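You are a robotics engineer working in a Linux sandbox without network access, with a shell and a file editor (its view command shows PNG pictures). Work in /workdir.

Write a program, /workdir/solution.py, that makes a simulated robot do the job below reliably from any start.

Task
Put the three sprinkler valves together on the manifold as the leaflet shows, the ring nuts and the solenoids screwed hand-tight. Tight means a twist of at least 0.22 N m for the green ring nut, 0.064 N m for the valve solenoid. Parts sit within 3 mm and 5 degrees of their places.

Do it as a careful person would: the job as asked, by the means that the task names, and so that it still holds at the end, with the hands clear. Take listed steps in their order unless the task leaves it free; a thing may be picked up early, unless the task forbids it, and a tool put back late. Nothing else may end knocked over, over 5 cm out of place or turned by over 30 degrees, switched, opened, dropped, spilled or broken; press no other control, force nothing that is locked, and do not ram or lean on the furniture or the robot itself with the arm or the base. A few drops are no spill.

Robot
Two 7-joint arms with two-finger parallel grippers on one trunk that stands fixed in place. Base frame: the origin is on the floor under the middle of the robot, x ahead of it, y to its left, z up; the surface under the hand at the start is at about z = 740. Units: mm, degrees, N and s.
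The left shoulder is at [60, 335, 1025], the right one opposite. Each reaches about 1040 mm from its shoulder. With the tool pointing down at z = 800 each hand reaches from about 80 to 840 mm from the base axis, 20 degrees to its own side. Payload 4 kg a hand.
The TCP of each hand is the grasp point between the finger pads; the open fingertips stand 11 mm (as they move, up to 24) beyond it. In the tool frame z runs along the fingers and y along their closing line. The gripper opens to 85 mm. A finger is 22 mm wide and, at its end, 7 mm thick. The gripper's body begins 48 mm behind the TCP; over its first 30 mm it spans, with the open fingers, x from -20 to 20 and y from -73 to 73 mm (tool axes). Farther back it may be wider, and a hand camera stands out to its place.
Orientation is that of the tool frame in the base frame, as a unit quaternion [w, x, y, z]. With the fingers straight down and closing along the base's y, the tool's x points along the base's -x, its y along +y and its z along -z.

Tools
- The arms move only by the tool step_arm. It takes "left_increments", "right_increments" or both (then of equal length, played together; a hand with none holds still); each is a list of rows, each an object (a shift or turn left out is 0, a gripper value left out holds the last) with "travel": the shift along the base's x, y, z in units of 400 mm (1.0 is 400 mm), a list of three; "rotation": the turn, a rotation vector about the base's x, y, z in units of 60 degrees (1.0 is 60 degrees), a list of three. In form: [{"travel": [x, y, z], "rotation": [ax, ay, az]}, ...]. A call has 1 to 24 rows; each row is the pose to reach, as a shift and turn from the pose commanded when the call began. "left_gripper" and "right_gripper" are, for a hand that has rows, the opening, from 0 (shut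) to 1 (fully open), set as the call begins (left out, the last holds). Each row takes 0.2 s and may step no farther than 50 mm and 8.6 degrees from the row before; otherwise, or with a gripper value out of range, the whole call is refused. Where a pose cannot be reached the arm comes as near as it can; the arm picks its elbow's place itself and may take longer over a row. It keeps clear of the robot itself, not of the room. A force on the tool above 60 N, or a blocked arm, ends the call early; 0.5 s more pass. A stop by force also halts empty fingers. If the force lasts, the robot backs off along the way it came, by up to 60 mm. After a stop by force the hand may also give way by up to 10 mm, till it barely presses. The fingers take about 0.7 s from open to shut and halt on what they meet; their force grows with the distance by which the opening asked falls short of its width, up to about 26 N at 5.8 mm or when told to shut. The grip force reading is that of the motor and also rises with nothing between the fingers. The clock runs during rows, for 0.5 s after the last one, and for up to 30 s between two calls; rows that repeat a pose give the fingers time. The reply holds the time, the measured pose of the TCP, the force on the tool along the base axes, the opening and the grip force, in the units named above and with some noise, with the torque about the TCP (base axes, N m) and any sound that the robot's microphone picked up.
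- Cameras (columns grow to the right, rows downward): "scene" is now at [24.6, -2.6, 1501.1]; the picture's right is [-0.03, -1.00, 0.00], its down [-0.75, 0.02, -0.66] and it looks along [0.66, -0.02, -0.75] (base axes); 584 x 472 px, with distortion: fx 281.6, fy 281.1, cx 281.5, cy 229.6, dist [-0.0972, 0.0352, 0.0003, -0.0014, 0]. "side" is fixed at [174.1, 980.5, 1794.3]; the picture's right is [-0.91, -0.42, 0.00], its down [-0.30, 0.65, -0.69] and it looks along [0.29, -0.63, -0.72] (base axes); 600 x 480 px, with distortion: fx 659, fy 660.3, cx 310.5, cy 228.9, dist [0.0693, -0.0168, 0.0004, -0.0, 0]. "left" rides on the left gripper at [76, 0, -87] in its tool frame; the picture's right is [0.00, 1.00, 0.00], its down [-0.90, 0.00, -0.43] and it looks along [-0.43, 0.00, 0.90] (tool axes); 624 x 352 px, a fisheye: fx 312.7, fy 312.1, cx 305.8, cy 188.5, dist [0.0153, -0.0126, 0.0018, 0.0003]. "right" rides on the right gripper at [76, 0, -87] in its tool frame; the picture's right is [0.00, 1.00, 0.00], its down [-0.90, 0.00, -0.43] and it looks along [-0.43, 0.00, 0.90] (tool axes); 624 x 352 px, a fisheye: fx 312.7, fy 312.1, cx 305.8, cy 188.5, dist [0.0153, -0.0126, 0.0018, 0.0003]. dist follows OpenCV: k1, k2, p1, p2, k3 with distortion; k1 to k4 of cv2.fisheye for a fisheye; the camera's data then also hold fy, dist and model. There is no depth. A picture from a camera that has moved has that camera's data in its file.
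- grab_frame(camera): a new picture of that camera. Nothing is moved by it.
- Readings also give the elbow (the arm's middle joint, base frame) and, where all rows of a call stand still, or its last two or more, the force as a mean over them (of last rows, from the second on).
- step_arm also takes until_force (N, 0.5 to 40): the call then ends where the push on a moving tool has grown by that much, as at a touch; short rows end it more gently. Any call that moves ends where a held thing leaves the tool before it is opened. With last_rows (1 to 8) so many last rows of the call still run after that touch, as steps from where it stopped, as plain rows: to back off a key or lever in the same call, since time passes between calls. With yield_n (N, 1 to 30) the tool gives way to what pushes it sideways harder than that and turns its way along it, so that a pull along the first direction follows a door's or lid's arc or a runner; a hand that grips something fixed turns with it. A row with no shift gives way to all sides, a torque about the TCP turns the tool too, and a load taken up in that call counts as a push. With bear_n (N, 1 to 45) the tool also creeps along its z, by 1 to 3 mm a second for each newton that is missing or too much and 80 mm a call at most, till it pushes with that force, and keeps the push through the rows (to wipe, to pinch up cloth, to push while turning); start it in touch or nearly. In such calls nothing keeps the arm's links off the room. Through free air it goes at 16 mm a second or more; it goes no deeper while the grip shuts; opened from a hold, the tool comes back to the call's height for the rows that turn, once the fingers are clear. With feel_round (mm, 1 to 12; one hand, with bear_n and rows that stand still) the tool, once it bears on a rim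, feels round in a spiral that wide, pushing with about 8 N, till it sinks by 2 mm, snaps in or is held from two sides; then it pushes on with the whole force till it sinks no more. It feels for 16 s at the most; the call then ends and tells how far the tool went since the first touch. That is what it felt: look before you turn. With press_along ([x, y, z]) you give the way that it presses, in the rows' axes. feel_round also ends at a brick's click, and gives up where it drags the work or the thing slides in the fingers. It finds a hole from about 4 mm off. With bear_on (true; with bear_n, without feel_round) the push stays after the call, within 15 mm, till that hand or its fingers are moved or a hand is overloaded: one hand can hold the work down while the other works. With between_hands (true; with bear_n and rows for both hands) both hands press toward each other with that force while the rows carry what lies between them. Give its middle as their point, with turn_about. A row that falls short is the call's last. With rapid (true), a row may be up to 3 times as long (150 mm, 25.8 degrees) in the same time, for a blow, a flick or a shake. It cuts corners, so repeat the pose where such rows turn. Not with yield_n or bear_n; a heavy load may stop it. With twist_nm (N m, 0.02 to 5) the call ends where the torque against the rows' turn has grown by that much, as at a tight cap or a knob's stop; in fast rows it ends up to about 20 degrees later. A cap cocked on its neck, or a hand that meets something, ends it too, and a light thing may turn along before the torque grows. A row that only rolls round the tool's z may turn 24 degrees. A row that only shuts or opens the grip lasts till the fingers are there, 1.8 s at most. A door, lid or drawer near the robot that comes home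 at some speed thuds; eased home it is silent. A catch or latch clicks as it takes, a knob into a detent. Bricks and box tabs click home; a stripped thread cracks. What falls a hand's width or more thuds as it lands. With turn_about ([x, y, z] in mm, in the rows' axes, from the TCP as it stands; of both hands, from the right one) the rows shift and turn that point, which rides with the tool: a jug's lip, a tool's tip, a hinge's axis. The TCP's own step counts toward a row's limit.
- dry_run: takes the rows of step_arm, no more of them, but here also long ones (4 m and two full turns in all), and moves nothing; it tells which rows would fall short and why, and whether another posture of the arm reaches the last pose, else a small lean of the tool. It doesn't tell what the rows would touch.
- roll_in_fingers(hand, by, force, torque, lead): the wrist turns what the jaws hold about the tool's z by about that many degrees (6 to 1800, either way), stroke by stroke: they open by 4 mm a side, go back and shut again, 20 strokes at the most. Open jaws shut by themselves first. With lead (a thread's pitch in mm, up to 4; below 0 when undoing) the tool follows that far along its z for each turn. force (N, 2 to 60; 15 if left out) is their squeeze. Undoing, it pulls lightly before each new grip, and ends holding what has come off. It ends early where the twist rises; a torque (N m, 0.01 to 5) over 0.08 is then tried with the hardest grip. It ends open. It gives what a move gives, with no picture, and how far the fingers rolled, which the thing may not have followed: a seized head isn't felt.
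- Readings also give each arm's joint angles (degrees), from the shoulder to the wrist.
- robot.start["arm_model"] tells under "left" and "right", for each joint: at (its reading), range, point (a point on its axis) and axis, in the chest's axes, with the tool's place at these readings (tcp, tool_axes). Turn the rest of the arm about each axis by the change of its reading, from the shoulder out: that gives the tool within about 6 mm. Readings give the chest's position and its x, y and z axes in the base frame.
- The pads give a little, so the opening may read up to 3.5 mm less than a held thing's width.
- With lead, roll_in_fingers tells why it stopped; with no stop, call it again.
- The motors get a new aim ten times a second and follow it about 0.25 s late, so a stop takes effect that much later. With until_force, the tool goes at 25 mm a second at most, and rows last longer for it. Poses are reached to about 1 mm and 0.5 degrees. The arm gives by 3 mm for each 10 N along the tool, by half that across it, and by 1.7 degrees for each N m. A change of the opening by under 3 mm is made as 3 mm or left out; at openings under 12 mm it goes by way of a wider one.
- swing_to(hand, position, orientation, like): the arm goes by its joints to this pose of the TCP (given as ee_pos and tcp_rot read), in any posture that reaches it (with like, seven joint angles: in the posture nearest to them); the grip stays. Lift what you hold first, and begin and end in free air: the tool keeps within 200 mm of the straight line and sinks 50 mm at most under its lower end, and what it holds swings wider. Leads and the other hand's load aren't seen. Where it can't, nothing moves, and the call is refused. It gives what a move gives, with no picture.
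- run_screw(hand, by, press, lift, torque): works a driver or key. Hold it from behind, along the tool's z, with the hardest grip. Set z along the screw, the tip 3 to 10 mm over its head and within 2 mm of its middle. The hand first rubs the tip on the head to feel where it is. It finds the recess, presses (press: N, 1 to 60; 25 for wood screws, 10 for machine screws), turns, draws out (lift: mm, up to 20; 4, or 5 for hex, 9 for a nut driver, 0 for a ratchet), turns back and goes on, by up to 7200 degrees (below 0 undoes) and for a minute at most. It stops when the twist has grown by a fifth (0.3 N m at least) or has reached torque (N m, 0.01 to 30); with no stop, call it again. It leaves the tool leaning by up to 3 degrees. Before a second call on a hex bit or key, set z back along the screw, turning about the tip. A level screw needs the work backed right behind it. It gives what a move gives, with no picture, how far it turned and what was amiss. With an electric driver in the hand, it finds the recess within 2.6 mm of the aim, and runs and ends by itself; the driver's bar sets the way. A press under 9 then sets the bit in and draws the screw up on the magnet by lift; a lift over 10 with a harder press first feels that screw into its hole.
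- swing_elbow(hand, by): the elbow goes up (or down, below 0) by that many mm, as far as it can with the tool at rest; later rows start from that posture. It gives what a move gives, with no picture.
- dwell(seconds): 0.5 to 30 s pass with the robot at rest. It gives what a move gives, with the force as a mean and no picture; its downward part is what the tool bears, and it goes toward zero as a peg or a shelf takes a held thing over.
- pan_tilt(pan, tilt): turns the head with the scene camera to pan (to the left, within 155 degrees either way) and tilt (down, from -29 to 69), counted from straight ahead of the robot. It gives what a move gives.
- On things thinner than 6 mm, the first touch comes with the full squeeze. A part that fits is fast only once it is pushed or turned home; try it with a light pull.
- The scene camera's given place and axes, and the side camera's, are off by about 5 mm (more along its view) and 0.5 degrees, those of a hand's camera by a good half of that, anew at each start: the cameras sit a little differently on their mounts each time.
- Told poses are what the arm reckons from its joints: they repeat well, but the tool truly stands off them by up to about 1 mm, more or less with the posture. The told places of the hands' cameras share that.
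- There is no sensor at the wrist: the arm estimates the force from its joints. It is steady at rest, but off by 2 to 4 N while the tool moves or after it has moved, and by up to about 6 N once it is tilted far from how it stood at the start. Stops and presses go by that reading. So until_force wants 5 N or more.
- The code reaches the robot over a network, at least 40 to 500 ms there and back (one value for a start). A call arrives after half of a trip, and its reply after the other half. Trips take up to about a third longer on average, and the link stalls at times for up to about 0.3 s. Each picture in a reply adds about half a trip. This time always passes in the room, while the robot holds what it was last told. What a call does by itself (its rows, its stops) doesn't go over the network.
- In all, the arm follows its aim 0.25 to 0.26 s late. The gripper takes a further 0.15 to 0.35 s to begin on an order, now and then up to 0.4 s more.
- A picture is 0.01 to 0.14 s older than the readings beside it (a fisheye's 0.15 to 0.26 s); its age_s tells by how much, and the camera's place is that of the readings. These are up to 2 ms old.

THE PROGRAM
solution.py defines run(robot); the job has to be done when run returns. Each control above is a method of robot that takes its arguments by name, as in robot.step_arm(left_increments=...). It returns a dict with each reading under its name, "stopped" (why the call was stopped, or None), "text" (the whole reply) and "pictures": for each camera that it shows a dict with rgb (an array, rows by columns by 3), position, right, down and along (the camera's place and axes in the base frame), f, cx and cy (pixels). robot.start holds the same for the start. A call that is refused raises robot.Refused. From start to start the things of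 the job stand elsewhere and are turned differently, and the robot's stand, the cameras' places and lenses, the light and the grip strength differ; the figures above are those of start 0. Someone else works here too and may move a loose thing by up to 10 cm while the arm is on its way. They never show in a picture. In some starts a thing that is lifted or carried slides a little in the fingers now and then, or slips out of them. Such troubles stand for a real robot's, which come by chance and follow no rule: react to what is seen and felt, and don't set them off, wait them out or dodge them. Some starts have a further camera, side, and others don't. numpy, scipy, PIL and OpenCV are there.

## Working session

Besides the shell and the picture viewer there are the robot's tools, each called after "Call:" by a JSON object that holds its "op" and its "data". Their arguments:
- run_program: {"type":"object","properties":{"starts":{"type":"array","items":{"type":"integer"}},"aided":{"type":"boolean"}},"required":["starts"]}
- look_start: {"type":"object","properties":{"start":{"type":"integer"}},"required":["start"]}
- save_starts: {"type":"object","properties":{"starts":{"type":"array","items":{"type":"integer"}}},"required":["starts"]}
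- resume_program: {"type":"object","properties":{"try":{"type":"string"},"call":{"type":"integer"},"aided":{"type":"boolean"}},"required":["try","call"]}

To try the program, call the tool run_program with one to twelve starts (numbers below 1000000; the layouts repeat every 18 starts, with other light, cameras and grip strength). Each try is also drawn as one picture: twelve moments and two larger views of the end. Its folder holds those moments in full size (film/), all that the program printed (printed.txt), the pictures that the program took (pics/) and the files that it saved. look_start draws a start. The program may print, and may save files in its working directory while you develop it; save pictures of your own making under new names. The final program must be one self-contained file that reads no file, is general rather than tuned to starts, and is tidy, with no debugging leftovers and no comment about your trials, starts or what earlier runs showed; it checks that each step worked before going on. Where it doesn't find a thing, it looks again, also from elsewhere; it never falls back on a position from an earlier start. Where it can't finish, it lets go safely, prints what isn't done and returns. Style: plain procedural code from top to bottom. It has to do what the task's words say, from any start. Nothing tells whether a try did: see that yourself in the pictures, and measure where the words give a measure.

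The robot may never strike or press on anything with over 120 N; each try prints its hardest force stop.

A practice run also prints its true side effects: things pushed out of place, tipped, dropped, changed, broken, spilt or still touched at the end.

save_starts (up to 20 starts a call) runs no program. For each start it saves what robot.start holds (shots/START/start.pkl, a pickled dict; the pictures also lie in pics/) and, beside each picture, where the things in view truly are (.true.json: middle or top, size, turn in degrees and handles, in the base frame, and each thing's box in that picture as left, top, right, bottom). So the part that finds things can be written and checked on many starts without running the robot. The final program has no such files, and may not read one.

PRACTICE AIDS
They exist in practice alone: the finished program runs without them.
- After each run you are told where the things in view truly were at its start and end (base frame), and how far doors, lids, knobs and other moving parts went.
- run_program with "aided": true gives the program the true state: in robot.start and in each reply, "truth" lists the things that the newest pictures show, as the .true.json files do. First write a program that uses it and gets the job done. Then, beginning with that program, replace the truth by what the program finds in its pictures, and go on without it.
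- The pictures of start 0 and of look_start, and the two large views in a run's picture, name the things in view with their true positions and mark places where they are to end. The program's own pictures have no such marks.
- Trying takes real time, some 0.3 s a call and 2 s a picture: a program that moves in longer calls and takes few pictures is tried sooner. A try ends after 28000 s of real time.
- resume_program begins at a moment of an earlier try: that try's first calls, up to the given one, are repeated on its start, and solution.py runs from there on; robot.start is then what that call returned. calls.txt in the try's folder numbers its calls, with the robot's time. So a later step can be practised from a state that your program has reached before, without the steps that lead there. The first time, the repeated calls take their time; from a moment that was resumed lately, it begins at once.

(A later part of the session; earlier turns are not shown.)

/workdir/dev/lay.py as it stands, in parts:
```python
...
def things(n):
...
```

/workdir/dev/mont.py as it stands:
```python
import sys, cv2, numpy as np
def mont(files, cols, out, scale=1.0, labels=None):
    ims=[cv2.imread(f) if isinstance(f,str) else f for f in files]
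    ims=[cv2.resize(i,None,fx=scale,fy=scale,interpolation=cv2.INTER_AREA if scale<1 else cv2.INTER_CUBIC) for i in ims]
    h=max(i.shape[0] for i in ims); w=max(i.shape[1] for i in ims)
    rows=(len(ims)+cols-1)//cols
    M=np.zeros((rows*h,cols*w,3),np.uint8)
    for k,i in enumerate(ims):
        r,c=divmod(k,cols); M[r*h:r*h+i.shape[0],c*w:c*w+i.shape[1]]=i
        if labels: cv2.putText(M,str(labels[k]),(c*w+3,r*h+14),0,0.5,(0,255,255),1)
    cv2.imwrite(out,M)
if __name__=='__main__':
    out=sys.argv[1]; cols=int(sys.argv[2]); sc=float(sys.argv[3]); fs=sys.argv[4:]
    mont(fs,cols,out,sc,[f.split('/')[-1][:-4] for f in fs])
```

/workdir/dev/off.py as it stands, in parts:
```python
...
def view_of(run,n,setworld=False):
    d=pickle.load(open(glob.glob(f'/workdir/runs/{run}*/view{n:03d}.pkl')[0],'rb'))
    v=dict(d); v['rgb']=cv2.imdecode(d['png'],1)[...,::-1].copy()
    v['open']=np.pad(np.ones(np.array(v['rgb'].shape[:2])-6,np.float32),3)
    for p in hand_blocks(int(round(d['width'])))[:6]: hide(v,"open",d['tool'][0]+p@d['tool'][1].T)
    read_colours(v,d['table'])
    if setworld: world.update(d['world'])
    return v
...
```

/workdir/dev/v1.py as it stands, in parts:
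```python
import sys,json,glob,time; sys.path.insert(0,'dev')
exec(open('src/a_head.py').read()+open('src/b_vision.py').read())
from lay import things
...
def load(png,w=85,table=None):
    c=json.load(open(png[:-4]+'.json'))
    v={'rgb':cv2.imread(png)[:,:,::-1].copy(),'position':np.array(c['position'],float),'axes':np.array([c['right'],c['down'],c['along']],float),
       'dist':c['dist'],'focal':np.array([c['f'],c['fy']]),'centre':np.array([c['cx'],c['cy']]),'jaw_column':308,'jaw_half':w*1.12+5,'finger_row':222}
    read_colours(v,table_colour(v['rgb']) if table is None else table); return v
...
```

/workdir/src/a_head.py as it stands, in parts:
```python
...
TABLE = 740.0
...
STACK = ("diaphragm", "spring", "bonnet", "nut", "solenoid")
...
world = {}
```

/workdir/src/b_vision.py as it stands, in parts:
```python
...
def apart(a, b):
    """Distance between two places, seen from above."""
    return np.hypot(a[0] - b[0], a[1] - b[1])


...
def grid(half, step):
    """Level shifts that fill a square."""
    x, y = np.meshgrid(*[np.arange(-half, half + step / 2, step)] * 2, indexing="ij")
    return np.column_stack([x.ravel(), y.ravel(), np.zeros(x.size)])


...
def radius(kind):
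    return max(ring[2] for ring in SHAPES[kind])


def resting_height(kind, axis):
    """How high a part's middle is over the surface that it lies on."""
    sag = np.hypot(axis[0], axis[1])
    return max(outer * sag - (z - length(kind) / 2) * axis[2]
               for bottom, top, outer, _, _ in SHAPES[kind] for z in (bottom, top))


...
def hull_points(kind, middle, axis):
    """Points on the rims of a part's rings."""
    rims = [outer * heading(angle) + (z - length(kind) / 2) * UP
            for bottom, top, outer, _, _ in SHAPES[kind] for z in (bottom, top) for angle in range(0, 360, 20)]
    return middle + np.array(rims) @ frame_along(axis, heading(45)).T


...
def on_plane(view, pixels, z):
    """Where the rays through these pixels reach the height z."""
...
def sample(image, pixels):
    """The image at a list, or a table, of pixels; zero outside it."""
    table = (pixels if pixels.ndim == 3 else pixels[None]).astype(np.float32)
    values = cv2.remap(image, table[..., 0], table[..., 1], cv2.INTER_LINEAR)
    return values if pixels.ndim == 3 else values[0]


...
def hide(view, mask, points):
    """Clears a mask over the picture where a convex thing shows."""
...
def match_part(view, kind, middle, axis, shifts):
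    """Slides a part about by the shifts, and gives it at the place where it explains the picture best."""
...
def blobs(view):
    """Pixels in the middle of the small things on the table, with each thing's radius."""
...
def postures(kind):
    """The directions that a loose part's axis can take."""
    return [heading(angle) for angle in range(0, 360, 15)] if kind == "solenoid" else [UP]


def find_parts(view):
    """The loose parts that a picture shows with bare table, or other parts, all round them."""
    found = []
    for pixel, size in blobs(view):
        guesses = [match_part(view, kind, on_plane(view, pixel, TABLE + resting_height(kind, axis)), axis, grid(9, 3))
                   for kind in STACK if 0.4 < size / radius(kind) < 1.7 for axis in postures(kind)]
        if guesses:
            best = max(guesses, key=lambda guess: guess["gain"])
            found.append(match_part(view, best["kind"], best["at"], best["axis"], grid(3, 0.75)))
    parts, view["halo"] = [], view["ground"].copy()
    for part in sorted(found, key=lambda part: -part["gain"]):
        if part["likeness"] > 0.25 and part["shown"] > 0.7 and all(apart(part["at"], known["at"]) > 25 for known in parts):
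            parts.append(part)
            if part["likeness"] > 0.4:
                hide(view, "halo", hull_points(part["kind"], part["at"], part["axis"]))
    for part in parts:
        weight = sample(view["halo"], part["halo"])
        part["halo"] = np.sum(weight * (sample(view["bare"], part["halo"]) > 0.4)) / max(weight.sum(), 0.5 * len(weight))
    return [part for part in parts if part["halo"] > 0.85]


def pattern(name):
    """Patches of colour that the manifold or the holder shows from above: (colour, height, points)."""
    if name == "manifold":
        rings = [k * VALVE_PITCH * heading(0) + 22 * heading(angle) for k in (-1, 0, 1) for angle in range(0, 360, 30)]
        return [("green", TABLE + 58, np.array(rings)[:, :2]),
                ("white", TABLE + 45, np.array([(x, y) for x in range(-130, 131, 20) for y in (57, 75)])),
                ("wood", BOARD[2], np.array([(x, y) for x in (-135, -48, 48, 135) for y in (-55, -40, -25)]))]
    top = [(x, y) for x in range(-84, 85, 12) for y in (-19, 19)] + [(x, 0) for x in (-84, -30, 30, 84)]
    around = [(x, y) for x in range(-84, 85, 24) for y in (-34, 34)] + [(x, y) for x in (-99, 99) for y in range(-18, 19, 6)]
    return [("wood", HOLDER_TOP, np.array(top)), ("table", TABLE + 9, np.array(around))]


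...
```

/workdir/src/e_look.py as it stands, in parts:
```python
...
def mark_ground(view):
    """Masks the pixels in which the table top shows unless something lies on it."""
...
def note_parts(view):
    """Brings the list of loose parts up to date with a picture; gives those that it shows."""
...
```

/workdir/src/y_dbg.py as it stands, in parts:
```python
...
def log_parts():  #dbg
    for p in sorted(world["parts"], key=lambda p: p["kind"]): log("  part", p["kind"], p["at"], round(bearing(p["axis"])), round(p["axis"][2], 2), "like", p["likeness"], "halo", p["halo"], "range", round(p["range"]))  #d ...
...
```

```bash
cd /workdir; cat src/f_job.py src/y_dbg.py src/z_run.py; cat dev/build.sh dev/off.py dev/lay.py
```

```text
# ---------------------------------------------------------------- taking and setting down

def standing(part):
    return part["axis"][2] > 0.99


def grasp_pose(part, yaw, tilt):
    """The pose in which a hand takes a part across its axis."""
    width, tips = GRIP[part["kind"]][:2]
    if standing(part):
        point, overlap = part["at"] + (tips + 5 + 7 * abs(np.sin(np.radians(tilt))) - length(part["kind"]) / 2) * UP, 5
    else:
        point, overlap = part["at"] + 3.5 * part["axis"], 7.7
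    return np.array([*(point - (finger_tip(width) - overlap) * tool_frame(yaw, tilt)[:, 2]), yaw, tilt])


def backed_off(hand, pose, distance):
    return pulled_in(hand, shifted(pose, -distance * tool_frame(*pose[3:])[:, 2]))


def margin_maps(heights):
    return [grown(heights, margin) for margin in (4, 8, 16)]


def crowding(maps, points, pose):
    """0 where a hand has ample room, more as it has less, and infinite where it doesn't fit."""
    return (np.inf, 4, 1.5, 0)[sum(headroom(heights, points, pose) > 0 for heights in maps)]


def awkwardness(hand, pose):
    """A small cost for a wrist that is rolled far from its middle or from where it is."""
    roll, now = posture(hand, pose)[3], posture(hand, pose_of(hand))[3]
    return (abs(roll - 180) / 150) ** 3 + abs(roll - now) / 300


def grasps(hand, part, maps, ready):
    """The ways to take a part as (cost, pose), the best first; 'ready' keeps those that need no change of grip."""
    if standing(part):
        options = [(yaw, tilt) for tilt in ((0,) if ready else (0, -12, 12, -22, 22, -32)) for yaw in range(0, 360, 15)]
    elif ready:
        options = [(bearing(-part["axis"]), tilt) for tilt in (25, 33, 18)]
    else:
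        options = [(bearing(side * part["axis"]), tilt) for side in (-1, 1) for tilt in (0, -15, 15, -30, 28, -40)]
    points, ways = hand_points(GRIP[part["kind"]][2]), []
    for rank, (yaw, tilt) in enumerate(options):
        pose = grasp_pose(part, yaw, tilt)
        if can_reach(hand, pose):
            ways.append((crowding(maps, points, pose) + awkwardness(hand, pose) + abs(tilt - options[0][1]) / 8, pose))
    return sorted((way for way in ways if np.isfinite(way[0])), key=lambda way: way[0])


def choose(kind, worker):
    """The easiest part of a kind to take: the part, the hand, its pose, and whether that grip serves the worker."""
    choices = []
    for part in (part for part in world["parts"] if part["kind"] == kind):
        doubt = 20 * max(0.0, 0.45 - part["likeness"]) - 20 * in_holder(part)
        for hand, ready, extra in ((worker, True, 0), (worker, False, 10), (other(worker), False, 11)):
            ways = grasps(hand, part, margin_maps(height_map(hand, part, idle=False)), ready)
            choices += [(cost + extra + doubt, part, hand, pose, ready) for cost, pose in ways[:1]]
    return min(choices, key=lambda choice: choice[0])[1:] if choices else None


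def in_holder(part):
    return part["kind"] == "solenoid" and standing(part)


def forget(part):
    world["parts"] = [known for known in world["parts"] if known is not part]


def find_again(view, part):
    """The part, freshly measured in a close picture; None if it has gone from its place."""
    if not in_holder(part):
        near = [found for found in note_parts(view) if found["kind"] == part["kind"] and apart(found["at"], part["at"]) < 26]
        if not near:
            return None
        part = near[0]
    middle, axis, share = measure(view, part["kind"], part["at"], part["axis"], 6 if in_holder(part) else 2.5)
    log("measured", part["kind"], middle, "coarse", part["at"] - middle, bearing(axis), "share", share, "like", part["likeness"], truth_near(part["kind"], middle))  #dbg
    if share > 0.25:
        part.update({"at": middle, "axis": axis})
    elif in_holder(part):
        return None
    return part


def take(hand, part, pose):
    """Looks closely at a part and takes it, with about the pose planned."""
    width, _, wide, _ = GRIP[part["kind"]]
    upright = grasp_pose(part, pose[3], 0)
    travel(hand, backed_off(hand, upright if pose[4] > 0 and can_reach(hand, upright) else pose, 62), wide)
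    found = find_again(look(hand), part)
    if found is None:
        forget(part)
        look_around(hand, part["at"])
        raise RuntimeError(f"the {part['kind']} is not where it was seen")
    yaw = pose[3]
    if not standing(found):
        if found["axis"] @ part["axis"] < 0.8:
            raise RuntimeError(f"the {part['kind']} lies otherwise than it seemed")
        yaw += wrapped(bearing(found["axis"]) - bearing(part["axis"]))
    pose = grasp_pose(found, yaw, pose[4])
    if not np.isfinite(crowding(margin_maps(height_map(hand, found)), hand_points(wide), pose)):
        raise RuntimeError(f"no room for the fingers at the {part['kind']}")
    slide(hand, backed_off(hand, pose, 45))
    if feel(hand, pose, tool_frame(*pose[3:])[:, 2]) > 2.5:
        raise RuntimeError(f"the fingers met something on their way to the {part['kind']}")
    set_grip(hand, 0)
    if abs(opening(hand) - width) > 2.5:
        set_grip(hand, wide)
        raise RuntimeError(f"the fingers missed the {part['kind']}")
    position, frame = tool(hand)
    forget(found)
    world["held"] = {"hand": hand, "kind": found["kind"], "width": opening(hand), "lay": found["axis"][2],
                     "at": (found["at"] - position) @ frame * [1, 0, 1], "axis": unit(found["axis"] @ frame * [1, 0, 1])}
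    slide(hand, pulled_in(hand, shifted(pose, 30 * UP)), 8)


def holding_pose(middle, yaw, rise=1.0):
    """The pose that has the held part's middle at a place, with its axis rising by 'rise' (1 is upright)."""
    held = world["held"]
    upright = np.degrees(np.arctan2(-held["axis"][0], -held["axis"][2]))
    tilt = min((wrapped(upright + side * np.degrees(np.arccos(rise))) for side in (-1, 1)), key=abs)
    return np.array([*(middle - tool_frame(yaw, tilt) @ held["at"]), yaw, tilt])


def let_go(width):
    """Opens the hand and lifts it clear; gives the part as it was left."""
    held, world["held"] = world["held"], None
    position, frame = tool(held["hand"])
    set_grip(held["hand"], width)
    slide(held["hand"], pulled_in(held["hand"], shifted(pose_of(held["hand"]), 30 * UP)), 8)
    return {"kind": held["kind"], "at": position + frame @ held["at"], "axis": frame @ held["axis"], "likeness": 1.0, "range": 200.0}


def set_down(worker):
    """Sets the held part on a free spot of the table where the worker can take it."""
    held = world["held"]
    hand, kind = held["hand"], held["kind"]
    heights = height_map(hand, idle=False)
    maps, points = margin_maps(heights), hand_points(GRIP[kind][2])
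    room = cv2.distanceTransform((world["top"] & (heights <= TABLE)).astype(np.uint8), cv2.DIST_L2, 5)[::4, ::4] * MAP_CELL
    spots = map_places()[::4, ::4]
    out = np.linalg.norm((spots - SHOULDER[worker])[..., :2], axis=-1)
    cost = np.linalg.norm(spots - tool(hand)[0], axis=-1) - 5 * np.minimum(room, 90)
    free = (room > radius(kind) + 22) & (out > 290) & (out < 670)
    axis = held["lay"] * UP + np.sqrt(1 - held["lay"] ** 2) * heading(0)
    for spot in spots[free][np.argsort(cost[free])][:400]:
        middle = spot + resting_height(kind, axis) * UP
        poses = [holding_pose(middle, yaw, held["lay"]) for yaw in range(0, 360, 30)]
        for pose in sorted((pose for pose in poses if can_reach(hand, pose)), key=lambda pose: awkwardness(hand, pose)):
            part = {"kind": kind, "at": middle, "axis": tool_frame(*pose[3:]) @ held["axis"]}
            if crowding(maps, points, pose) == 0 and any(cost < 1.5 for cost, _ in grasps(worker, part, maps, True)):
                travel(hand, pulled_in(hand, shifted(pose, 20 * UP)))
                feel(hand, shifted(pose, -2.5 * UP), -UP)
                world["parts"].append({**let_go(GRIP[kind][2]), **part})
                return
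    raise RuntimeError(f"no free spot for the {kind}")


def lower_into(middle, yaw, entry):
    """Lowers the held part upright to a place from 'entry' above it; tells whether it got there."""
    hand, pose = world["held"]["hand"], holding_pose(middle, yaw)
    slide(hand, shifted(pose, (entry + 13) * UP))
    slide(hand, shifted(pose, (entry + 4) * UP), 3)
    short = feel(hand, shifted(pose, -2.5 * UP), -UP) - 2.5
    log("lowered", middle, "short", short, "lateral", (tool(hand)[0] - pose[:3])[:2])  #dbg
    if short > 2.2:
        slide(hand, shifted(pose, (entry + 13) * UP), 6)
    return short <= 2.2


def nudges():
    """Where to aim beside a measured hole, go by go."""
    return [np.zeros(3)] * 2 + [1.1 * heading(angle) for angle in (0, 180, 90, 270)]


def stand_in_holder(worker):
    """Stands the held solenoid in the holder, so that it can be taken from above."""
    hand = world["held"]["hand"]
    height = HOLDER_TOP - SHAPES["solenoid"][0][1] + length("solenoid") / 2
    maps, ways = margin_maps(height_map(hand)), []
    for hole in HOLES:
        part = {"kind": "solenoid", "at": on_fixture("holder", hole, 0, height), "axis": UP}
        if all(apart(known["at"], part["at"]) > 25 for known in world["parts"]) and grasps(worker, part, maps, True):
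            for yaw in range(0, 360, 10):
                pose = holding_pose(part["at"], yaw)
                if can_reach(hand, pose) and can_reach(hand, shifted(pose, 35 * UP)):
                    strain = posture(hand, pose)[1] / 90 + abs(posture(hand, pose)[2] - 60) / 30
                    ways.append((crowding(maps, hand_points(GRIP["solenoid"][3]), pose) + strain, hole, yaw))
    ways = [way for way in sorted(ways) if np.isfinite(way[0])]
    log("holder ways", len(ways), ways[:3])  #dbg
    for _, hole, yaw in ways:
        if plan_route(hand, holding_pose(on_fixture("holder", hole, 0, height + 35), yaw), 0):
            break
    else:
        raise RuntimeError("no way to stand the solenoid in the holder")
    for nudge in nudges():
        travel(hand, holding_pose(on_fixture("holder", hole, 0, height + 35), yaw))
        view = look(hand)
        measure_held(view)
        measure_holder([view])
        place = on_fixture("holder", hole, 0, height)
        if lower_into(place + 1.5 * nudge, yaw, SHAPES["solenoid"][0][1]):
            world["parts"].append({**let_go(GRIP["solenoid"][2]), "at": place, "axis": UP})
            return
    raise RuntimeError("the solenoid does not go into the holder")


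def fetch(kind, worker):
    """Gets a part of this kind upright into the worker's hand."""
    for _ in range(5):
        choice = choose(kind, worker)
        if choice is None:
            world["surveys"] += 1
            survey(world["surveys"])
            choice = choose(kind, worker)
        if choice is None:
            raise RuntimeError(f"no {kind} within reach")
        part, hand, pose, ready = choice
        log("CHOICE", kind, part["at"], hand, pose, ready)  #dbg
        park(other(hand))
        take(hand, part, pose)
        if not ready:
            set_down(worker)
        elif standing(part):
            return
        else:
            stand_in_holder(worker)
    raise RuntimeError(f"the {kind} could not be brought to hand")


# ---------------------------------------------------------------- building

def put_on(valve):
    """Sets the held part on its valve, by sight and then by touch; gives the valve's middle."""
    hand, kind = world["held"]["hand"], world["held"]["kind"]
    height = SEAT[kind] + length(kind) / 2 + (THREAD[kind]["depth"] if kind in THREAD else 0)
    top = max(SEAT[below] + length(below) for below in ("valve",) + STACK[:world["built"][valve]])
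    entry = top - height + length(kind) / 2
    for nudge in nudges():
        maps, points, ways = margin_maps(height_map(hand)), hand_points(opening(hand), world["held"]), []
        for yaw in range(0, 360, 15):
            pose = holding_pose(valve_place(valve, height + entry + 22) + 40 * heading(yaw), yaw)
            if can_reach(hand, pose) and can_reach(hand, holding_pose(valve_place(valve, height), yaw)):
                ways.append((crowding(maps, points, pose) + awkwardness(hand, pose), yaw, pose))
        if not ways or not np.isfinite(min(ways)[0]):
            raise RuntimeError("no way to the valve")
        _, yaw, pose = min(ways)
        travel(hand, pose)
        view = look(hand)
        measure_held(view)
        middle = measure_on_valve(view, valve, guide(valve), 10)
        if middle is None:
            locate_manifold(hand)
            continue
        world["manifold"]["at"] = world["manifold"]["at"] + middle - valve_place(valve, middle[2])
        if lower_into(at_height(middle, height) + nudge, yaw, entry):
            return
    raise RuntimeError(f"the {kind} does not go into its place")


def check_seat(hand, valve, kind):
    """Looks at a part that was let go on a valve; gives its middle."""
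    part = {"kind": kind, "at": valve_place(valve, SEAT[kind] + length(kind) / 2), "axis": UP}
    roll = np.clip(posture(hand, pose_of(hand))[3], 90, 290)
    travel(hand, backed_off(hand, grasp_pose(part, facing(hand, part["at"], roll), 0), 45), GRIP[kind][2])
    return measure_on_valve(look(hand), valve, kind, 8)


def run_down(hand, kind):
    """Turns a threaded part down its thread till it gets stiff."""
    thread, rolled = THREAD[kind], 0.0
    whole = 360 * thread["depth"] / thread["pitch"]
    world["held"] = None
    for _ in range(3):
        reply = command("roll_in_fingers", hand=hand, by=max(whole + 180 - rolled, 240), force=15, torque=thread["run"], lead=thread["pitch"])
        rolled += abs(reply["fingers rolled"])
        log("rolled", rolled, pose_of(hand), reading(hand, "joint angles"), reply["stopped"], notes())  #dbg
        if reply["stopped"] and rolled > 0.8 * whole:
            break
    return rolled


def tighten(hand, kind, middle):
    """Gives a threaded part its last twist, bearing down so that the manifold stays put; tells whether it is tight."""
    part = {"kind": kind, "at": middle, "axis": UP}
    pose = grasp_pose(part, pose_of(hand)[3], 0)
    for _ in range(4):
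        slide(hand, shifted(pose, 25 * UP))
        if feel(hand, pose, -UP) > 2.5:
            return False
        set_grip(hand, 0)
        step(hand, still_rows(4), bear_n=12)
        before = reading(hand, "ft_torque")[2]
        rows = [{"travel": [0, 0, 0], "rotation": [0, 0, -k / 60]} for k in range(1, 25)]
        stopped = step(hand, rows, bear_n=12, twist_nm=THREAD[kind]["finish"])["stopped"] or ""
        twist = reading(hand, "ft_torque")[2] - before
        log("tighten", kind, wrapped(pose_of(hand)[3] - pose[3]), twist, stopped)  #dbg
        step(hand, [{"travel": [0, 0, (0 if stopped else 3.5) / 400], "rotation": [0, 0, 0]}] * 2)
        set_grip(hand, GRIP[kind][3])
        slide(hand, shifted(pose_of(hand), 30 * UP))
        if "torque" in stopped or twist > THREAD[kind]["enough"]:
            return True
    return False


def build(kind, valve):
    """One step of the leaflet for one valve."""
    hand = "left" if apart(valve_place(valve, 0), SHOULDER["left"]) < 695 else "right"
    if hand not in world["mount"]:
        park(other(hand))
        calibrate(hand)
        locate_manifold(hand)
    fetch(kind, hand)
    put_on(valve)
    if kind in THREAD:
        run_down(hand, kind)
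        slide(hand, shifted(pose_of(hand), 30 * UP))
    else:
        let_go(GRIP[kind][3])
    world["built"][valve] += 1
    middle = check_seat(hand, valve, kind)
    if kind in THREAD:
        log("TIGHT", tighten(hand, kind, middle))
        locate_manifold(hand)


import pickle, os  #dbg
np.set_printoptions(precision=1, suppress=True, linewidth=220)  #dbg
def fmt(a):  #dbg
    if isinstance(a, (float, np.floating)): return f"{a:.2f}"  #dbg
    if isinstance(a, dict): return "{" + ", ".join(f"{k}: {fmt(v)}" for k, v in a.items()) + "}"  #dbg
    if isinstance(a, (tuple, list)): return "(" + ", ".join(fmt(v) for v in a) + ")"  #dbg
    if isinstance(a, np.ndarray) and a.ndim == 1 and len(a) and abs(a).max() < 12: return np.array2string(a, precision=2)  #dbg
    return str(a)  #dbg
def log(*a):  #dbg
    with open("log.txt", "a") as f: print(f"{world['reply']['clock']:.0f}", *[fmt(x) for x in a], file=f)  #dbg
def notes():  #dbg
    r = world["reply"]  #dbg
    return " | ".join(l for l in r["text"].split("\n") if l and not l.startswith(("left_", "right_", "chest", "head", "clock", "left joints allow", "right joints allow", "stopped")))[:300]  #dbg
def log_parts():  #dbg
    for p in sorted(world["parts"], key=lambda p: p["kind"]): log("  part", p["kind"], p["at"], round(bearing(p["axis"])), round(p["axis"][2], 2), "like", p["likeness"], "halo", p["halo"], "range", round(p["range"]))  #dbg
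def keep_view(hand, view):  #dbg
    world["nview"] = n = world.get("nview", 0) + 1  #dbg
    d = {k: view[k] for k in ("position", "axes", "dist", "focal", "centre")}  #dbg
    d.update(png=cv2.imencode(".png", view["rgb"][..., ::-1])[1], hand=hand, tool=tool(hand), width=float(reading(hand, "grip_width")), table=world["table colour"][hand], mount=world["mount"].get(hand))  #dbg
    d["world"] = {k: world.get(k) for k in ("manifold", "holder", "parts", "held", "built")}  #dbg
    pickle.dump(d, open(f"view{n:03d}.pkl", "wb")); log("VIEW", n, hand)  #dbg
def keep_world(name):  #dbg
    pickle.dump({k: v for k, v in world.items() if k != "robot"}, open(name + ".pkl", "wb"))  #dbg
def truth_near(kind, at):  #dbg
    T = [t for t in world.get("truth") or [] if t["name"].endswith(kind)]  #dbg
    if not T: return ""  #dbg
    t = min(T, key=lambda t: np.linalg.norm(t["centre"] - at))  #dbg
    return f"TRUTH d={fmt(np.array(t['centre']) - at)} tilt {t['tilt']}"  #dbg
def truth_held():  #dbg
    h = world["held"]; p, f = tool(h["hand"])  #dbg
    T = [t for t in world.get("truth") or [] if t["name"].endswith(h["kind"])]  #dbg
    if not T: return ""  #dbg
    t = min(T, key=lambda t: np.linalg.norm(t["centre"] - p))  #dbg
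    return f"TRUTH in tool d={fmt((np.array(t['centre']) - p) @ f - h['at'])} tilt {t['tilt']}"  #dbg


def run(robot):
    world.clear()
    world.update({"robot": robot, "reply": robot.start, "mount": {}, "table colour": {}, "parts": [], "held": None,
                  "built": [0, 0, 0], "bare": np.zeros(MAP_SIZE, bool), "surveys": 0})
    survey(0)
    steps = [(kind, 0) for kind in STACK] + [(kind, valve) for kind in STACK for valve in (1, 2)]
    for kind, valve in steps:
        for _ in range(6):
            try:
                log("=====", kind, valve)  #dbg
                build(kind, valve)
                break
            except RuntimeError as trouble:
                log("TROUBLE", trouble); print("trouble", kind, valve, trouble)  #dbg
                keep_world(f"world_{world['nview']}")  #dbg
                if world["held"]:
                    set_down("left")
        else:
            break
    park("left")
    park("right")
    print("built", world["built"])
#!/bin/bash
# build.sh [final]: joins src/*.py into solution.py; "final" drops the debugging lines
cd /workdir
if [ "$1" = final ]; then cat $(ls src/*.py | grep -v y_dbg) | grep -v '#dbg$' > solution.py; else cat src/*.py > solution.py; fi
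python3 -c "import ast;ast.parse(open('/workdir/solution.py').read())" && wc -l solution.py
import sys,glob,pickle,time,json; sys.path.insert(0,'/workdir/dev')
from mont import mont
_src=''.join(open(f).read() for f in sorted(glob.glob('/workdir/src/*.py')))
exec(compile(_src,'sol','exec'))
def log(*a): print(*[fmt(x) for x in a])
def view_of(run,n,setworld=False):
    d=pickle.load(open(glob.glob(f'/workdir/runs/{run}*/view{n:03d}.pkl')[0],'rb'))
    v=dict(d); v['rgb']=cv2.imdecode(d['png'],1)[...,::-1].copy()
    v['open']=np.pad(np.ones(np.array(v['rgb'].shape[:2])-6,np.float32),3)
    for p in hand_blocks(int(round(d['width'])))[:6]: hide(v,"open",d['tool'][0]+p@d['tool'][1].T)
    read_colours(v,d['table'])
    if setworld: world.update(d['world'])
    return v
def pic(v,gamma=0.75,mask=True):
    im=(255*(v['rgb'][...,::-1]/255.)**gamma).astype('uint8').copy()
    if mask: cv2.drawContours(im,cv2.findContours((v['open']>0).astype('uint8'),cv2.RETR_LIST,cv2.CHAIN_APPROX_NONE)[0],-1,(255,0,255),1)
    return im
def drawn(v,kind,middle,axis=UP,s=3,h=60,gamma=0.6,frame=None,im=None,col=(255,255,0)):
    P,U,N=edges_in_view(v,kind,middle,frame_along(axis,heading(45)) if frame is None else frame); c=project(v,middle)
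    M=np.array([[s,0,h*s-c[0]*s],[0,s,h*s-c[1]*s]])
    im=cv2.warpAffine((255*(v['rgb'][...,::-1]/255.)**gamma).astype('uint8'),M,(int(2*h*s),int(2*h*s)),flags=cv2.INTER_CUBIC)
    for u in U: cv2.circle(im,tuple(int(k) for k in np.round(M@[*u,1])),0 if s<3 else 1,col,-1)
    return im
def mapim(H,parts=()):
    im=cv2.applyColorMap(np.clip((H-740)**.5*14,0,255).astype('uint8'),cv2.COLORMAP_TURBO)
    im[~world['top']]//=2
    return np.ascontiguousarray(im[::-1,::-1])
import json,glob,numpy as np
def things(n):
    out=[]
    for m in range(0,1000000):
        break
    for d in glob.glob('shots/*'):
        if int(d.split('/')[1])%18!=n%18: continue
        for f in glob.glob(d+'/pics/*.true.json'):
            for t in json.load(open(f))['things']:
                if not any(t['name']==o['name'] and np.hypot(*(np.array(t['centre'][:2])-o['centre'][:2]))<15 for o in out): out.append(t)
    return out
if __name__=='__main__':
  for n in range(18):
    T=things(n); M=[t for t in T if 'manif' in t['name']][0]; a=np.radians(M['yaw']); u=np.array([np.cos(a),np.sin(a)]); v=np.array([u[1],-u[0]])
    V=[np.array(M['centre'][:2])+k*95*u+14.3*v for k in(-1,0,1)]
    dl=lambda p:np.hypot(p[0]-60,p[1]-335); dr=lambda p:np.hypot(p[0]-60,p[1]+335)
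    P=[t for t in T if t['name'].startswith(('valve','green'))]
    H=[t for t in T if 'holder' in t['name']]
    print(n,len(P),'V L',[int(dl(p)) for p in V],'R',[int(dr(p)) for p in V],'H',[(h['centre'][:2],h['yaw']) for h in H],'notL',[(t['name'].split()[-1][:3],int(dl(t['centre'])),int(dr(t['centre']))) for t in P if not 250<dl(t['centre'])<705])
```

```bash
cd /workdir; cat > /tmp/t1.py <<'EOF'
exec(open('/workdir/dev/off.py').read())
import lay
W=pickle.load(open('runs/014_start3/world.pkl','rb')); world.update(W)
T=[t for t in lay.things(3)]
for t in T: print(t['name'],t['centre'])
for n in range(1,7):
    v=view_of('014_start3',n); mark_ground(v)
    found=[]
    for pixel, size in blobs(v):
        guesses = [match_part(v, kind, on_plane(v, pixel, TABLE + resting_height(kind, axis)), axis, grid(9, 3)) for kind in STACK if 0.4 < size / radius(kind) < 1.7 for axis in postures(kind)]
        if guesses:
            best = max(guesses, key=lambda guess: guess["gain"])
            p=match_part(v, best["kind"], best["at"], best["axis"], grid(3, 0.75))
            w=sample(v['ground'],p['halo'])
            t=min(T,key=lambda t:apart(t['centre'],p['at']))
            if p['likeness']>0.2: print(n,p['kind'],p['at'],'like %.2f shown %.2f w %.2f halo %.2f'%(p['likeness'],p['shown'],w.mean(),(w*(sample(v['bare'],p['halo'])>0.4)).sum()/max(w.sum(),1)),t['name'],round(apart(t['centre'],p['at'])))
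EOF
python3 /tmp/t1.py
```

```text
sprinkler manifold [465.0, 151.0, 773.0]
valve diaphragm [544.0, 523.0, 753.0]
valve spring [599.0, 224.0, 749.0]
valve bonnet [322.0, -214.0, 756.0]
valve diaphragm [370.0, 473.0, 753.0]
valve spring [355.0, 395.0, 749.0]
valve bonnet [323.0, -325.0, 756.0]
valve diaphragm [576.0, 388.0, 753.0]
valve spring [511.0, 430.0, 749.0]
valve bonnet [520.0, -132.0, 756.0]
green ring nut [428.0, -139.0, 749.0]
valve solenoid [218.0, 304.0, 754.0]
green ring nut [302.0, -127.0, 749.0]
valve solenoid [205.0, -131.0, 754.0]
green ring nut [559.0, -247.0, 749.0]
valve solenoid [315.0, 333.0, 754.0]
1 bonnet [ 830.7 -421.5  756.5] like 0.26 shown 1.00 w 1.00 halo 0.72 green ring nut 323
1 bonnet [ 828.3 -424.   756.5] like 0.28 shown 1.00 w 1.00 halo 0.71 green ring nut 322
1 spring [599.4 221.9 749. ] like 1.49 shown 1.00 w 1.00 halo 1.00 valve spring 2
1 spring [ 761.2 -391.9  749. ] like 0.26 shown 1.00 w 1.00 halo 0.71 green ring nut 249
1 nut [ 557.4 -248.2  749. ] like 0.66 shown 1.00 w 1.00 halo 1.00 green ring nut 2
1 bonnet [ 519.1 -131.2  756.5] like 0.80 shown 1.00 w 1.00 halo 1.00 valve bonnet 1
1 nut [ 424.5 -137.7  749. ] like 0.58 shown 1.00 w 1.00 halo 1.00 green ring nut 4
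2 bonnet [ 518.1 -132.2  756.5] like 0.94 shown 0.98 w 0.78 halo 1.00 valve bonnet 2
2 nut [ 558.6 -247.5  749. ] like 0.73 shown 0.95 w 0.86 halo 0.96 green ring nut 1
2 nut [ 425.6 -139.2  749. ] like 0.67 shown 1.00 w 1.00 halo 0.99 green ring nut 2
2 nut [ 300.  -126.5  749. ] like 0.57 shown 1.00 w 1.00 halo 1.00 green ring nut 2
2 bonnet [ 320.5 -212.3  756.5] like 0.81 shown 1.00 w 1.00 halo 1.00 valve bonnet 2
2 bonnet [ 322.1 -324.1  756.5] like 0.80 shown 1.00 w 1.00 halo 1.00 valve bonnet 1
2 solenoid [ 199.6 -128.8  754. ] like 0.29 shown 0.73 w 0.58 halo 0.85 valve solenoid 6
3 bonnet [656.1 239.5 756.5] like 0.44 shown 0.46 w 0.50 halo 0.88 valve spring 59
3 spring [ 410.8 -128.4  749. ] like 1.29 shown 1.00 w 0.93 halo 0.58 green ring nut 20
3 spring [601.4 223.2 749. ] like 1.04 shown 1.00 w 1.00 halo 1.00 valve spring 2
3 bonnet [ 324.2 -325.1  756.5] like 0.87 shown 1.00 w 1.00 halo 1.00 valve bonnet 1
3 bonnet [ 322.8 -213.7  756.5] like 0.81 shown 1.00 w 1.00 halo 1.00 valve bonnet 1
3 nut [ 302.6 -127.8  749. ] like 0.61 shown 1.00 w 1.00 halo 1.00 green ring nut 1
3 diaphragm [576.4 385.3 753. ] like 0.66 shown 1.00 w 1.00 halo 1.00 valve diaphragm 3
3 solenoid [ 203.3 -129.6  754. ] like 0.44 shown 0.87 w 0.63 halo 0.90 valve solenoid 2
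3 spring [511.8 428.6 749. ] like 0.95 shown 1.00 w 1.00 halo 1.00 valve spring 2
3 diaphragm [545.  519.7 753. ] like 0.58 shown 1.00 w 1.00 halo 1.00 valve diaphragm 3
3 spring [357.4 393.5 749. ] like 1.29 shown 0.95 w 0.79 halo 0.98 valve spring 3
3 solenoid [317.8 332.1 754. ] like 0.45 shown 1.00 w 1.00 halo 1.00 valve solenoid 3
3 diaphragm [372.9 469.8 753. ] like 0.65 shown 1.00 w 1.00 halo 1.00 valve diaphragm 4
3 solenoid [222.4 301.9 754. ] like 0.46 shown 1.00 w 0.97 halo 1.00 valve solenoid 5
4 solenoid [ 770.5 -398.1  754. ] like 0.57 shown 0.96 w 0.75 halo 0.64 green ring nut 260
4 nut [ 560.9 -248.1  749. ] like 0.61 shown 1.00 w 1.00 halo 1.00 green ring nut 2
4 bonnet [ 522.4 -132.4  756.5] like 0.78 shown 1.00 w 1.00 halo 1.00 valve bonnet 2
4 bonnet [795.6 595.6 756.5] like 0.80 shown 1.00 w 1.00 halo 0.38 valve diaphragm 262
4 nut [ 429.3 -140.   749. ] like 0.57 shown 1.00 w 1.00 halo 1.00 green ring nut 2
4 bonnet [ 326.  -323.7  756.5] like 0.56 shown 1.00 w 1.00 halo 1.00 valve bonnet 3
4 bonnet [ 325.6 -210.7  756.5] like 0.40 shown 0.76 w 0.68 halo 1.00 valve bonnet 5
5 diaphragm [836.3 616.2 753. ] like 0.36 shown 1.00 w 1.00 halo 0.50 valve diaphragm 307
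5 bonnet [795.9 566.1 756.5] like 0.67 shown 1.00 w 1.00 halo 0.71 valve diaphragm 256
5 bonnet [793.1 603.9 756.5] like 0.73 shown 1.00 w 1.00 halo 0.34 valve diaphragm 262
5 diaphragm [771.6 653.2 753. ] like 0.67 shown 1.00 w 1.00 halo 0.65 valve diaphragm 262
5 diaphragm [578.8 389.4 753. ] like 0.85 shown 1.00 w 1.00 halo 1.00 valve diaphragm 3
5 spring [602.8 226.6 749. ] like 1.38 shown 1.00 w 0.79 halo 1.00 valve spring 5
5 diaphragm [546.2 524.7 753. ] like 0.87 shown 1.00 w 1.00 halo 1.00 valve diaphragm 3
6 diaphragm [577.3 389.2 753. ] like 0.81 shown 0.93 w 0.71 halo 1.00 valve diaphragm 2
6 spring [600.1 225.9 749. ] like 0.83 shown 1.00 w 1.00 halo 1.00 valve spring 2
6 diaphragm [371.9 474.  753. ] like 0.84 shown 1.00 w 1.00 halo 1.00 valve diaphragm 2
6 solenoid [318.8 335.2 754. ] like 0.49 shown 1.00 w 1.00 halo 1.00 valve solenoid 4
6 solenoid [222.6 307.5 754. ] like 0.47 shown 1.00 w 0.99 halo 1.00 valve solenoid 6
```

```bash
cd /workdir; python3 - <<'EOF'
s=open('src/b_vision.py').read()
old=s[s.index('    parts, view["halo"] = [], view["ground"].copy()'):s.index('def pattern(name)')]
new='''    parts = []
    for part in sorted(found, key=lambda part: -part["gain"]):
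        if part["likeness"] > 0.25 and part["shown"] > 0.7 and all(apart(part["at"], known["at"]) > 25 for known in parts):
            parts.append(part)
    for part in parts:
        view["around"] = view["ground"].copy()
        for neighbour in (known for known in parts if known is not part and known["likeness"] > 0.4):
            hide(view, "around", hull_points(neighbour["kind"], neighbour["at"], neighbour["axis"]))
        weight = sample(view["around"], part["halo"])
        part["free"] = np.sum(weight * (sample(view["bare"], part["halo"]) > 0.4)) / max(weight.sum(), 0.5 * len(weight))
    return [part for part in parts if part["free"] > 0.85]


'''
open('src/b_vision.py','w').write(s.replace(old,new))
s=open('src/y_dbg.py').read().replace('"halo", p["halo"]','"free", p.get("free", 9.)')
open('src/y_dbg.py','w').write(s)
EOF
cat > /tmp/t1.py <<'EOF'
exec(open('/workdir/dev/off.py').read())
W=pickle.load(open('runs/014_start3/world.pkl','rb')); world.update(W); world['parts']=[]
for n in range(1,7):
    note_parts(view_of('014_start3',n))
log_parts()
EOF
python3 /tmp/t1.py; dev/build.sh
```

```text
  part bonnet [ 518.1 -132.2  756.5] 0 1.00 like 0.94 free 1.00 range 392
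  part bonnet [ 320.5 -212.3  756.5] 0 1.00 like 0.81 free 1.00 range 427
  part bonnet [ 322.1 -324.1  756.5] 0 1.00 like 0.80 free 1.00 range 450
  part bonnet [795.9 566.1 756.5] 0 1.00 like 0.67 free 0.87 range 451
  part diaphragm [546.2 524.7 753. ] 0 1.00 like 0.87 free 1.00 range 438
  part diaphragm [371.9 474.  753. ] 0 1.00 like 0.84 free 1.00 range 409
  part diaphragm [577.3 389.2 753. ] 0 1.00 like 0.81 free 1.00 range 424
  part nut [ 558.6 -247.5  749. ] 0 1.00 like 0.73 free 0.96 range 409
  part nut [ 425.6 -139.2  749. ] 0 1.00 like 0.67 free 0.99 range 403
  part nut [ 302.6 -127.8  749. ] 0 1.00 like 0.61 free 1.00 range 482
  part solenoid [ 203.3 -129.6  754. ] 75 0.00 like 0.44 free 0.90 range 521
  part solenoid [318.8 335.2 754. ] 90 0.00 like 0.49 free 1.00 range 453
  part solenoid [222.6 307.5 754. ] 120 0.00 like 0.47 free 1.00 range 504
  part spring [357.4 393.5 749. ] 0 1.00 like 1.29 free 0.98 range 512
  part spring [511.8 428.6 749. ] 0 1.00 like 0.95 free 1.00 range 524
  part spring [600.1 225.9 749. ] 0 1.00 like 0.83 free 1.00 range 501
1318 solution.py
```

Call:
{"op": "run_program", "data": {"starts": [3], "aided": true}}

```text
start 3: the program ran to its end; ended at 778 s after 493 calls; force stops 0; side effects: none; picture: runs/015_start3/film.png
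truly, at the start (base frame, mm): sprinkler manifold middle [465.0, 151.0, 773.0], turned -98.0 degrees; valve diaphragm middle [544.0, 523.0, 753.0], turned -91.0 degrees; valve spring middle [599.0, 224.0, 749.0], turned 53.0 degrees; valve bonnet middle [322.0, -214.0, 756.0], turned 89.0 degrees; valve diaphragm middle [370.0, 473.0, 753.0], turned -98.0 degrees; valve spring middle [355.0, 395.0, 749.0], turned 178.0 degrees; valve bonnet middle [323.0, -325.0, 756.0], turned 84.0 degrees; valve diaphragm middle [576.0, 388.0, 753.0], turned -55.0 degrees; valve spring middle [511.0, 430.0, 749.0], turned 14.0 degrees; valve bonnet middle [520.0, -132.0, 756.0], turned -95.0 degrees; green ring nut middle [428.0, -139.0, 749.0], turned -58.0 degrees; valve solenoid middle [218.0, 304.0, 754.0], turned 34.0 degrees; green ring nut middle [302.0, -127.0, 749.0], turned -57.0 degrees; valve solenoid middle [205.0, -131.0, 754.0], turned 176.0 degrees; green ring nut middle [559.0, -247.0, 749.0], turned 146.0 degrees; valve solenoid middle [315.0, 333.0, 754.0], turned -6.0 degrees
truly, at the end (base frame, mm): sprinkler manifold middle [432.0, 151.0, 773.0], turned -88.0 degrees; valve diaphragm middle [544.0, 523.0, 753.0], turned -91.0 degrees; valve spring middle [599.0, 224.0, 749.0], turned 53.0 degrees; valve bonnet middle [322.0, -214.0, 756.0], turned 89.0 degrees; valve diaphragm middle [413.0, 245.0, 800.0], turned -137.0 degrees; valve spring middle [355.0, 395.0, 749.0], turned 178.0 degrees; valve bonnet middle [323.0, -325.0, 756.0], turned 84.0 degrees; valve diaphragm middle [576.0, 388.0, 753.0], turned -55.0 degrees; valve spring middle [424.0, 245.0, 812.0], turned -23.0 degrees; valve bonnet middle [467.0, 386.0, 756.0], turned -52.0 degrees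; green ring nut middle [428.0, -139.0, 749.0], turned -58.0 degrees; valve solenoid middle [218.0, 304.0, 754.0], turned 34.0 degrees; green ring nut middle [302.0, -127.0, 749.0], turned -57.0 degrees; valve solenoid middle [205.0, -131.0, 754.0], turned 176.0 degrees; green ring nut middle [559.0, -247.0, 749.0], turned 146.0 degrees; valve solenoid middle [315.0, 333.0, 754.0], turned -6.0 degrees
trouble bonnet 0 the bonnet does not go into its place
trouble bonnet 0 the bonnet does not go into its place
trouble bonnet 0 the bonnet does not go into its place
trouble bonnet 0 the bonnet does not go into its place
trouble bonnet 0 the bonnet does not go into its place
trouble bonnet 0 the bonnet does not go into its place
built [2, 0, 0]
```

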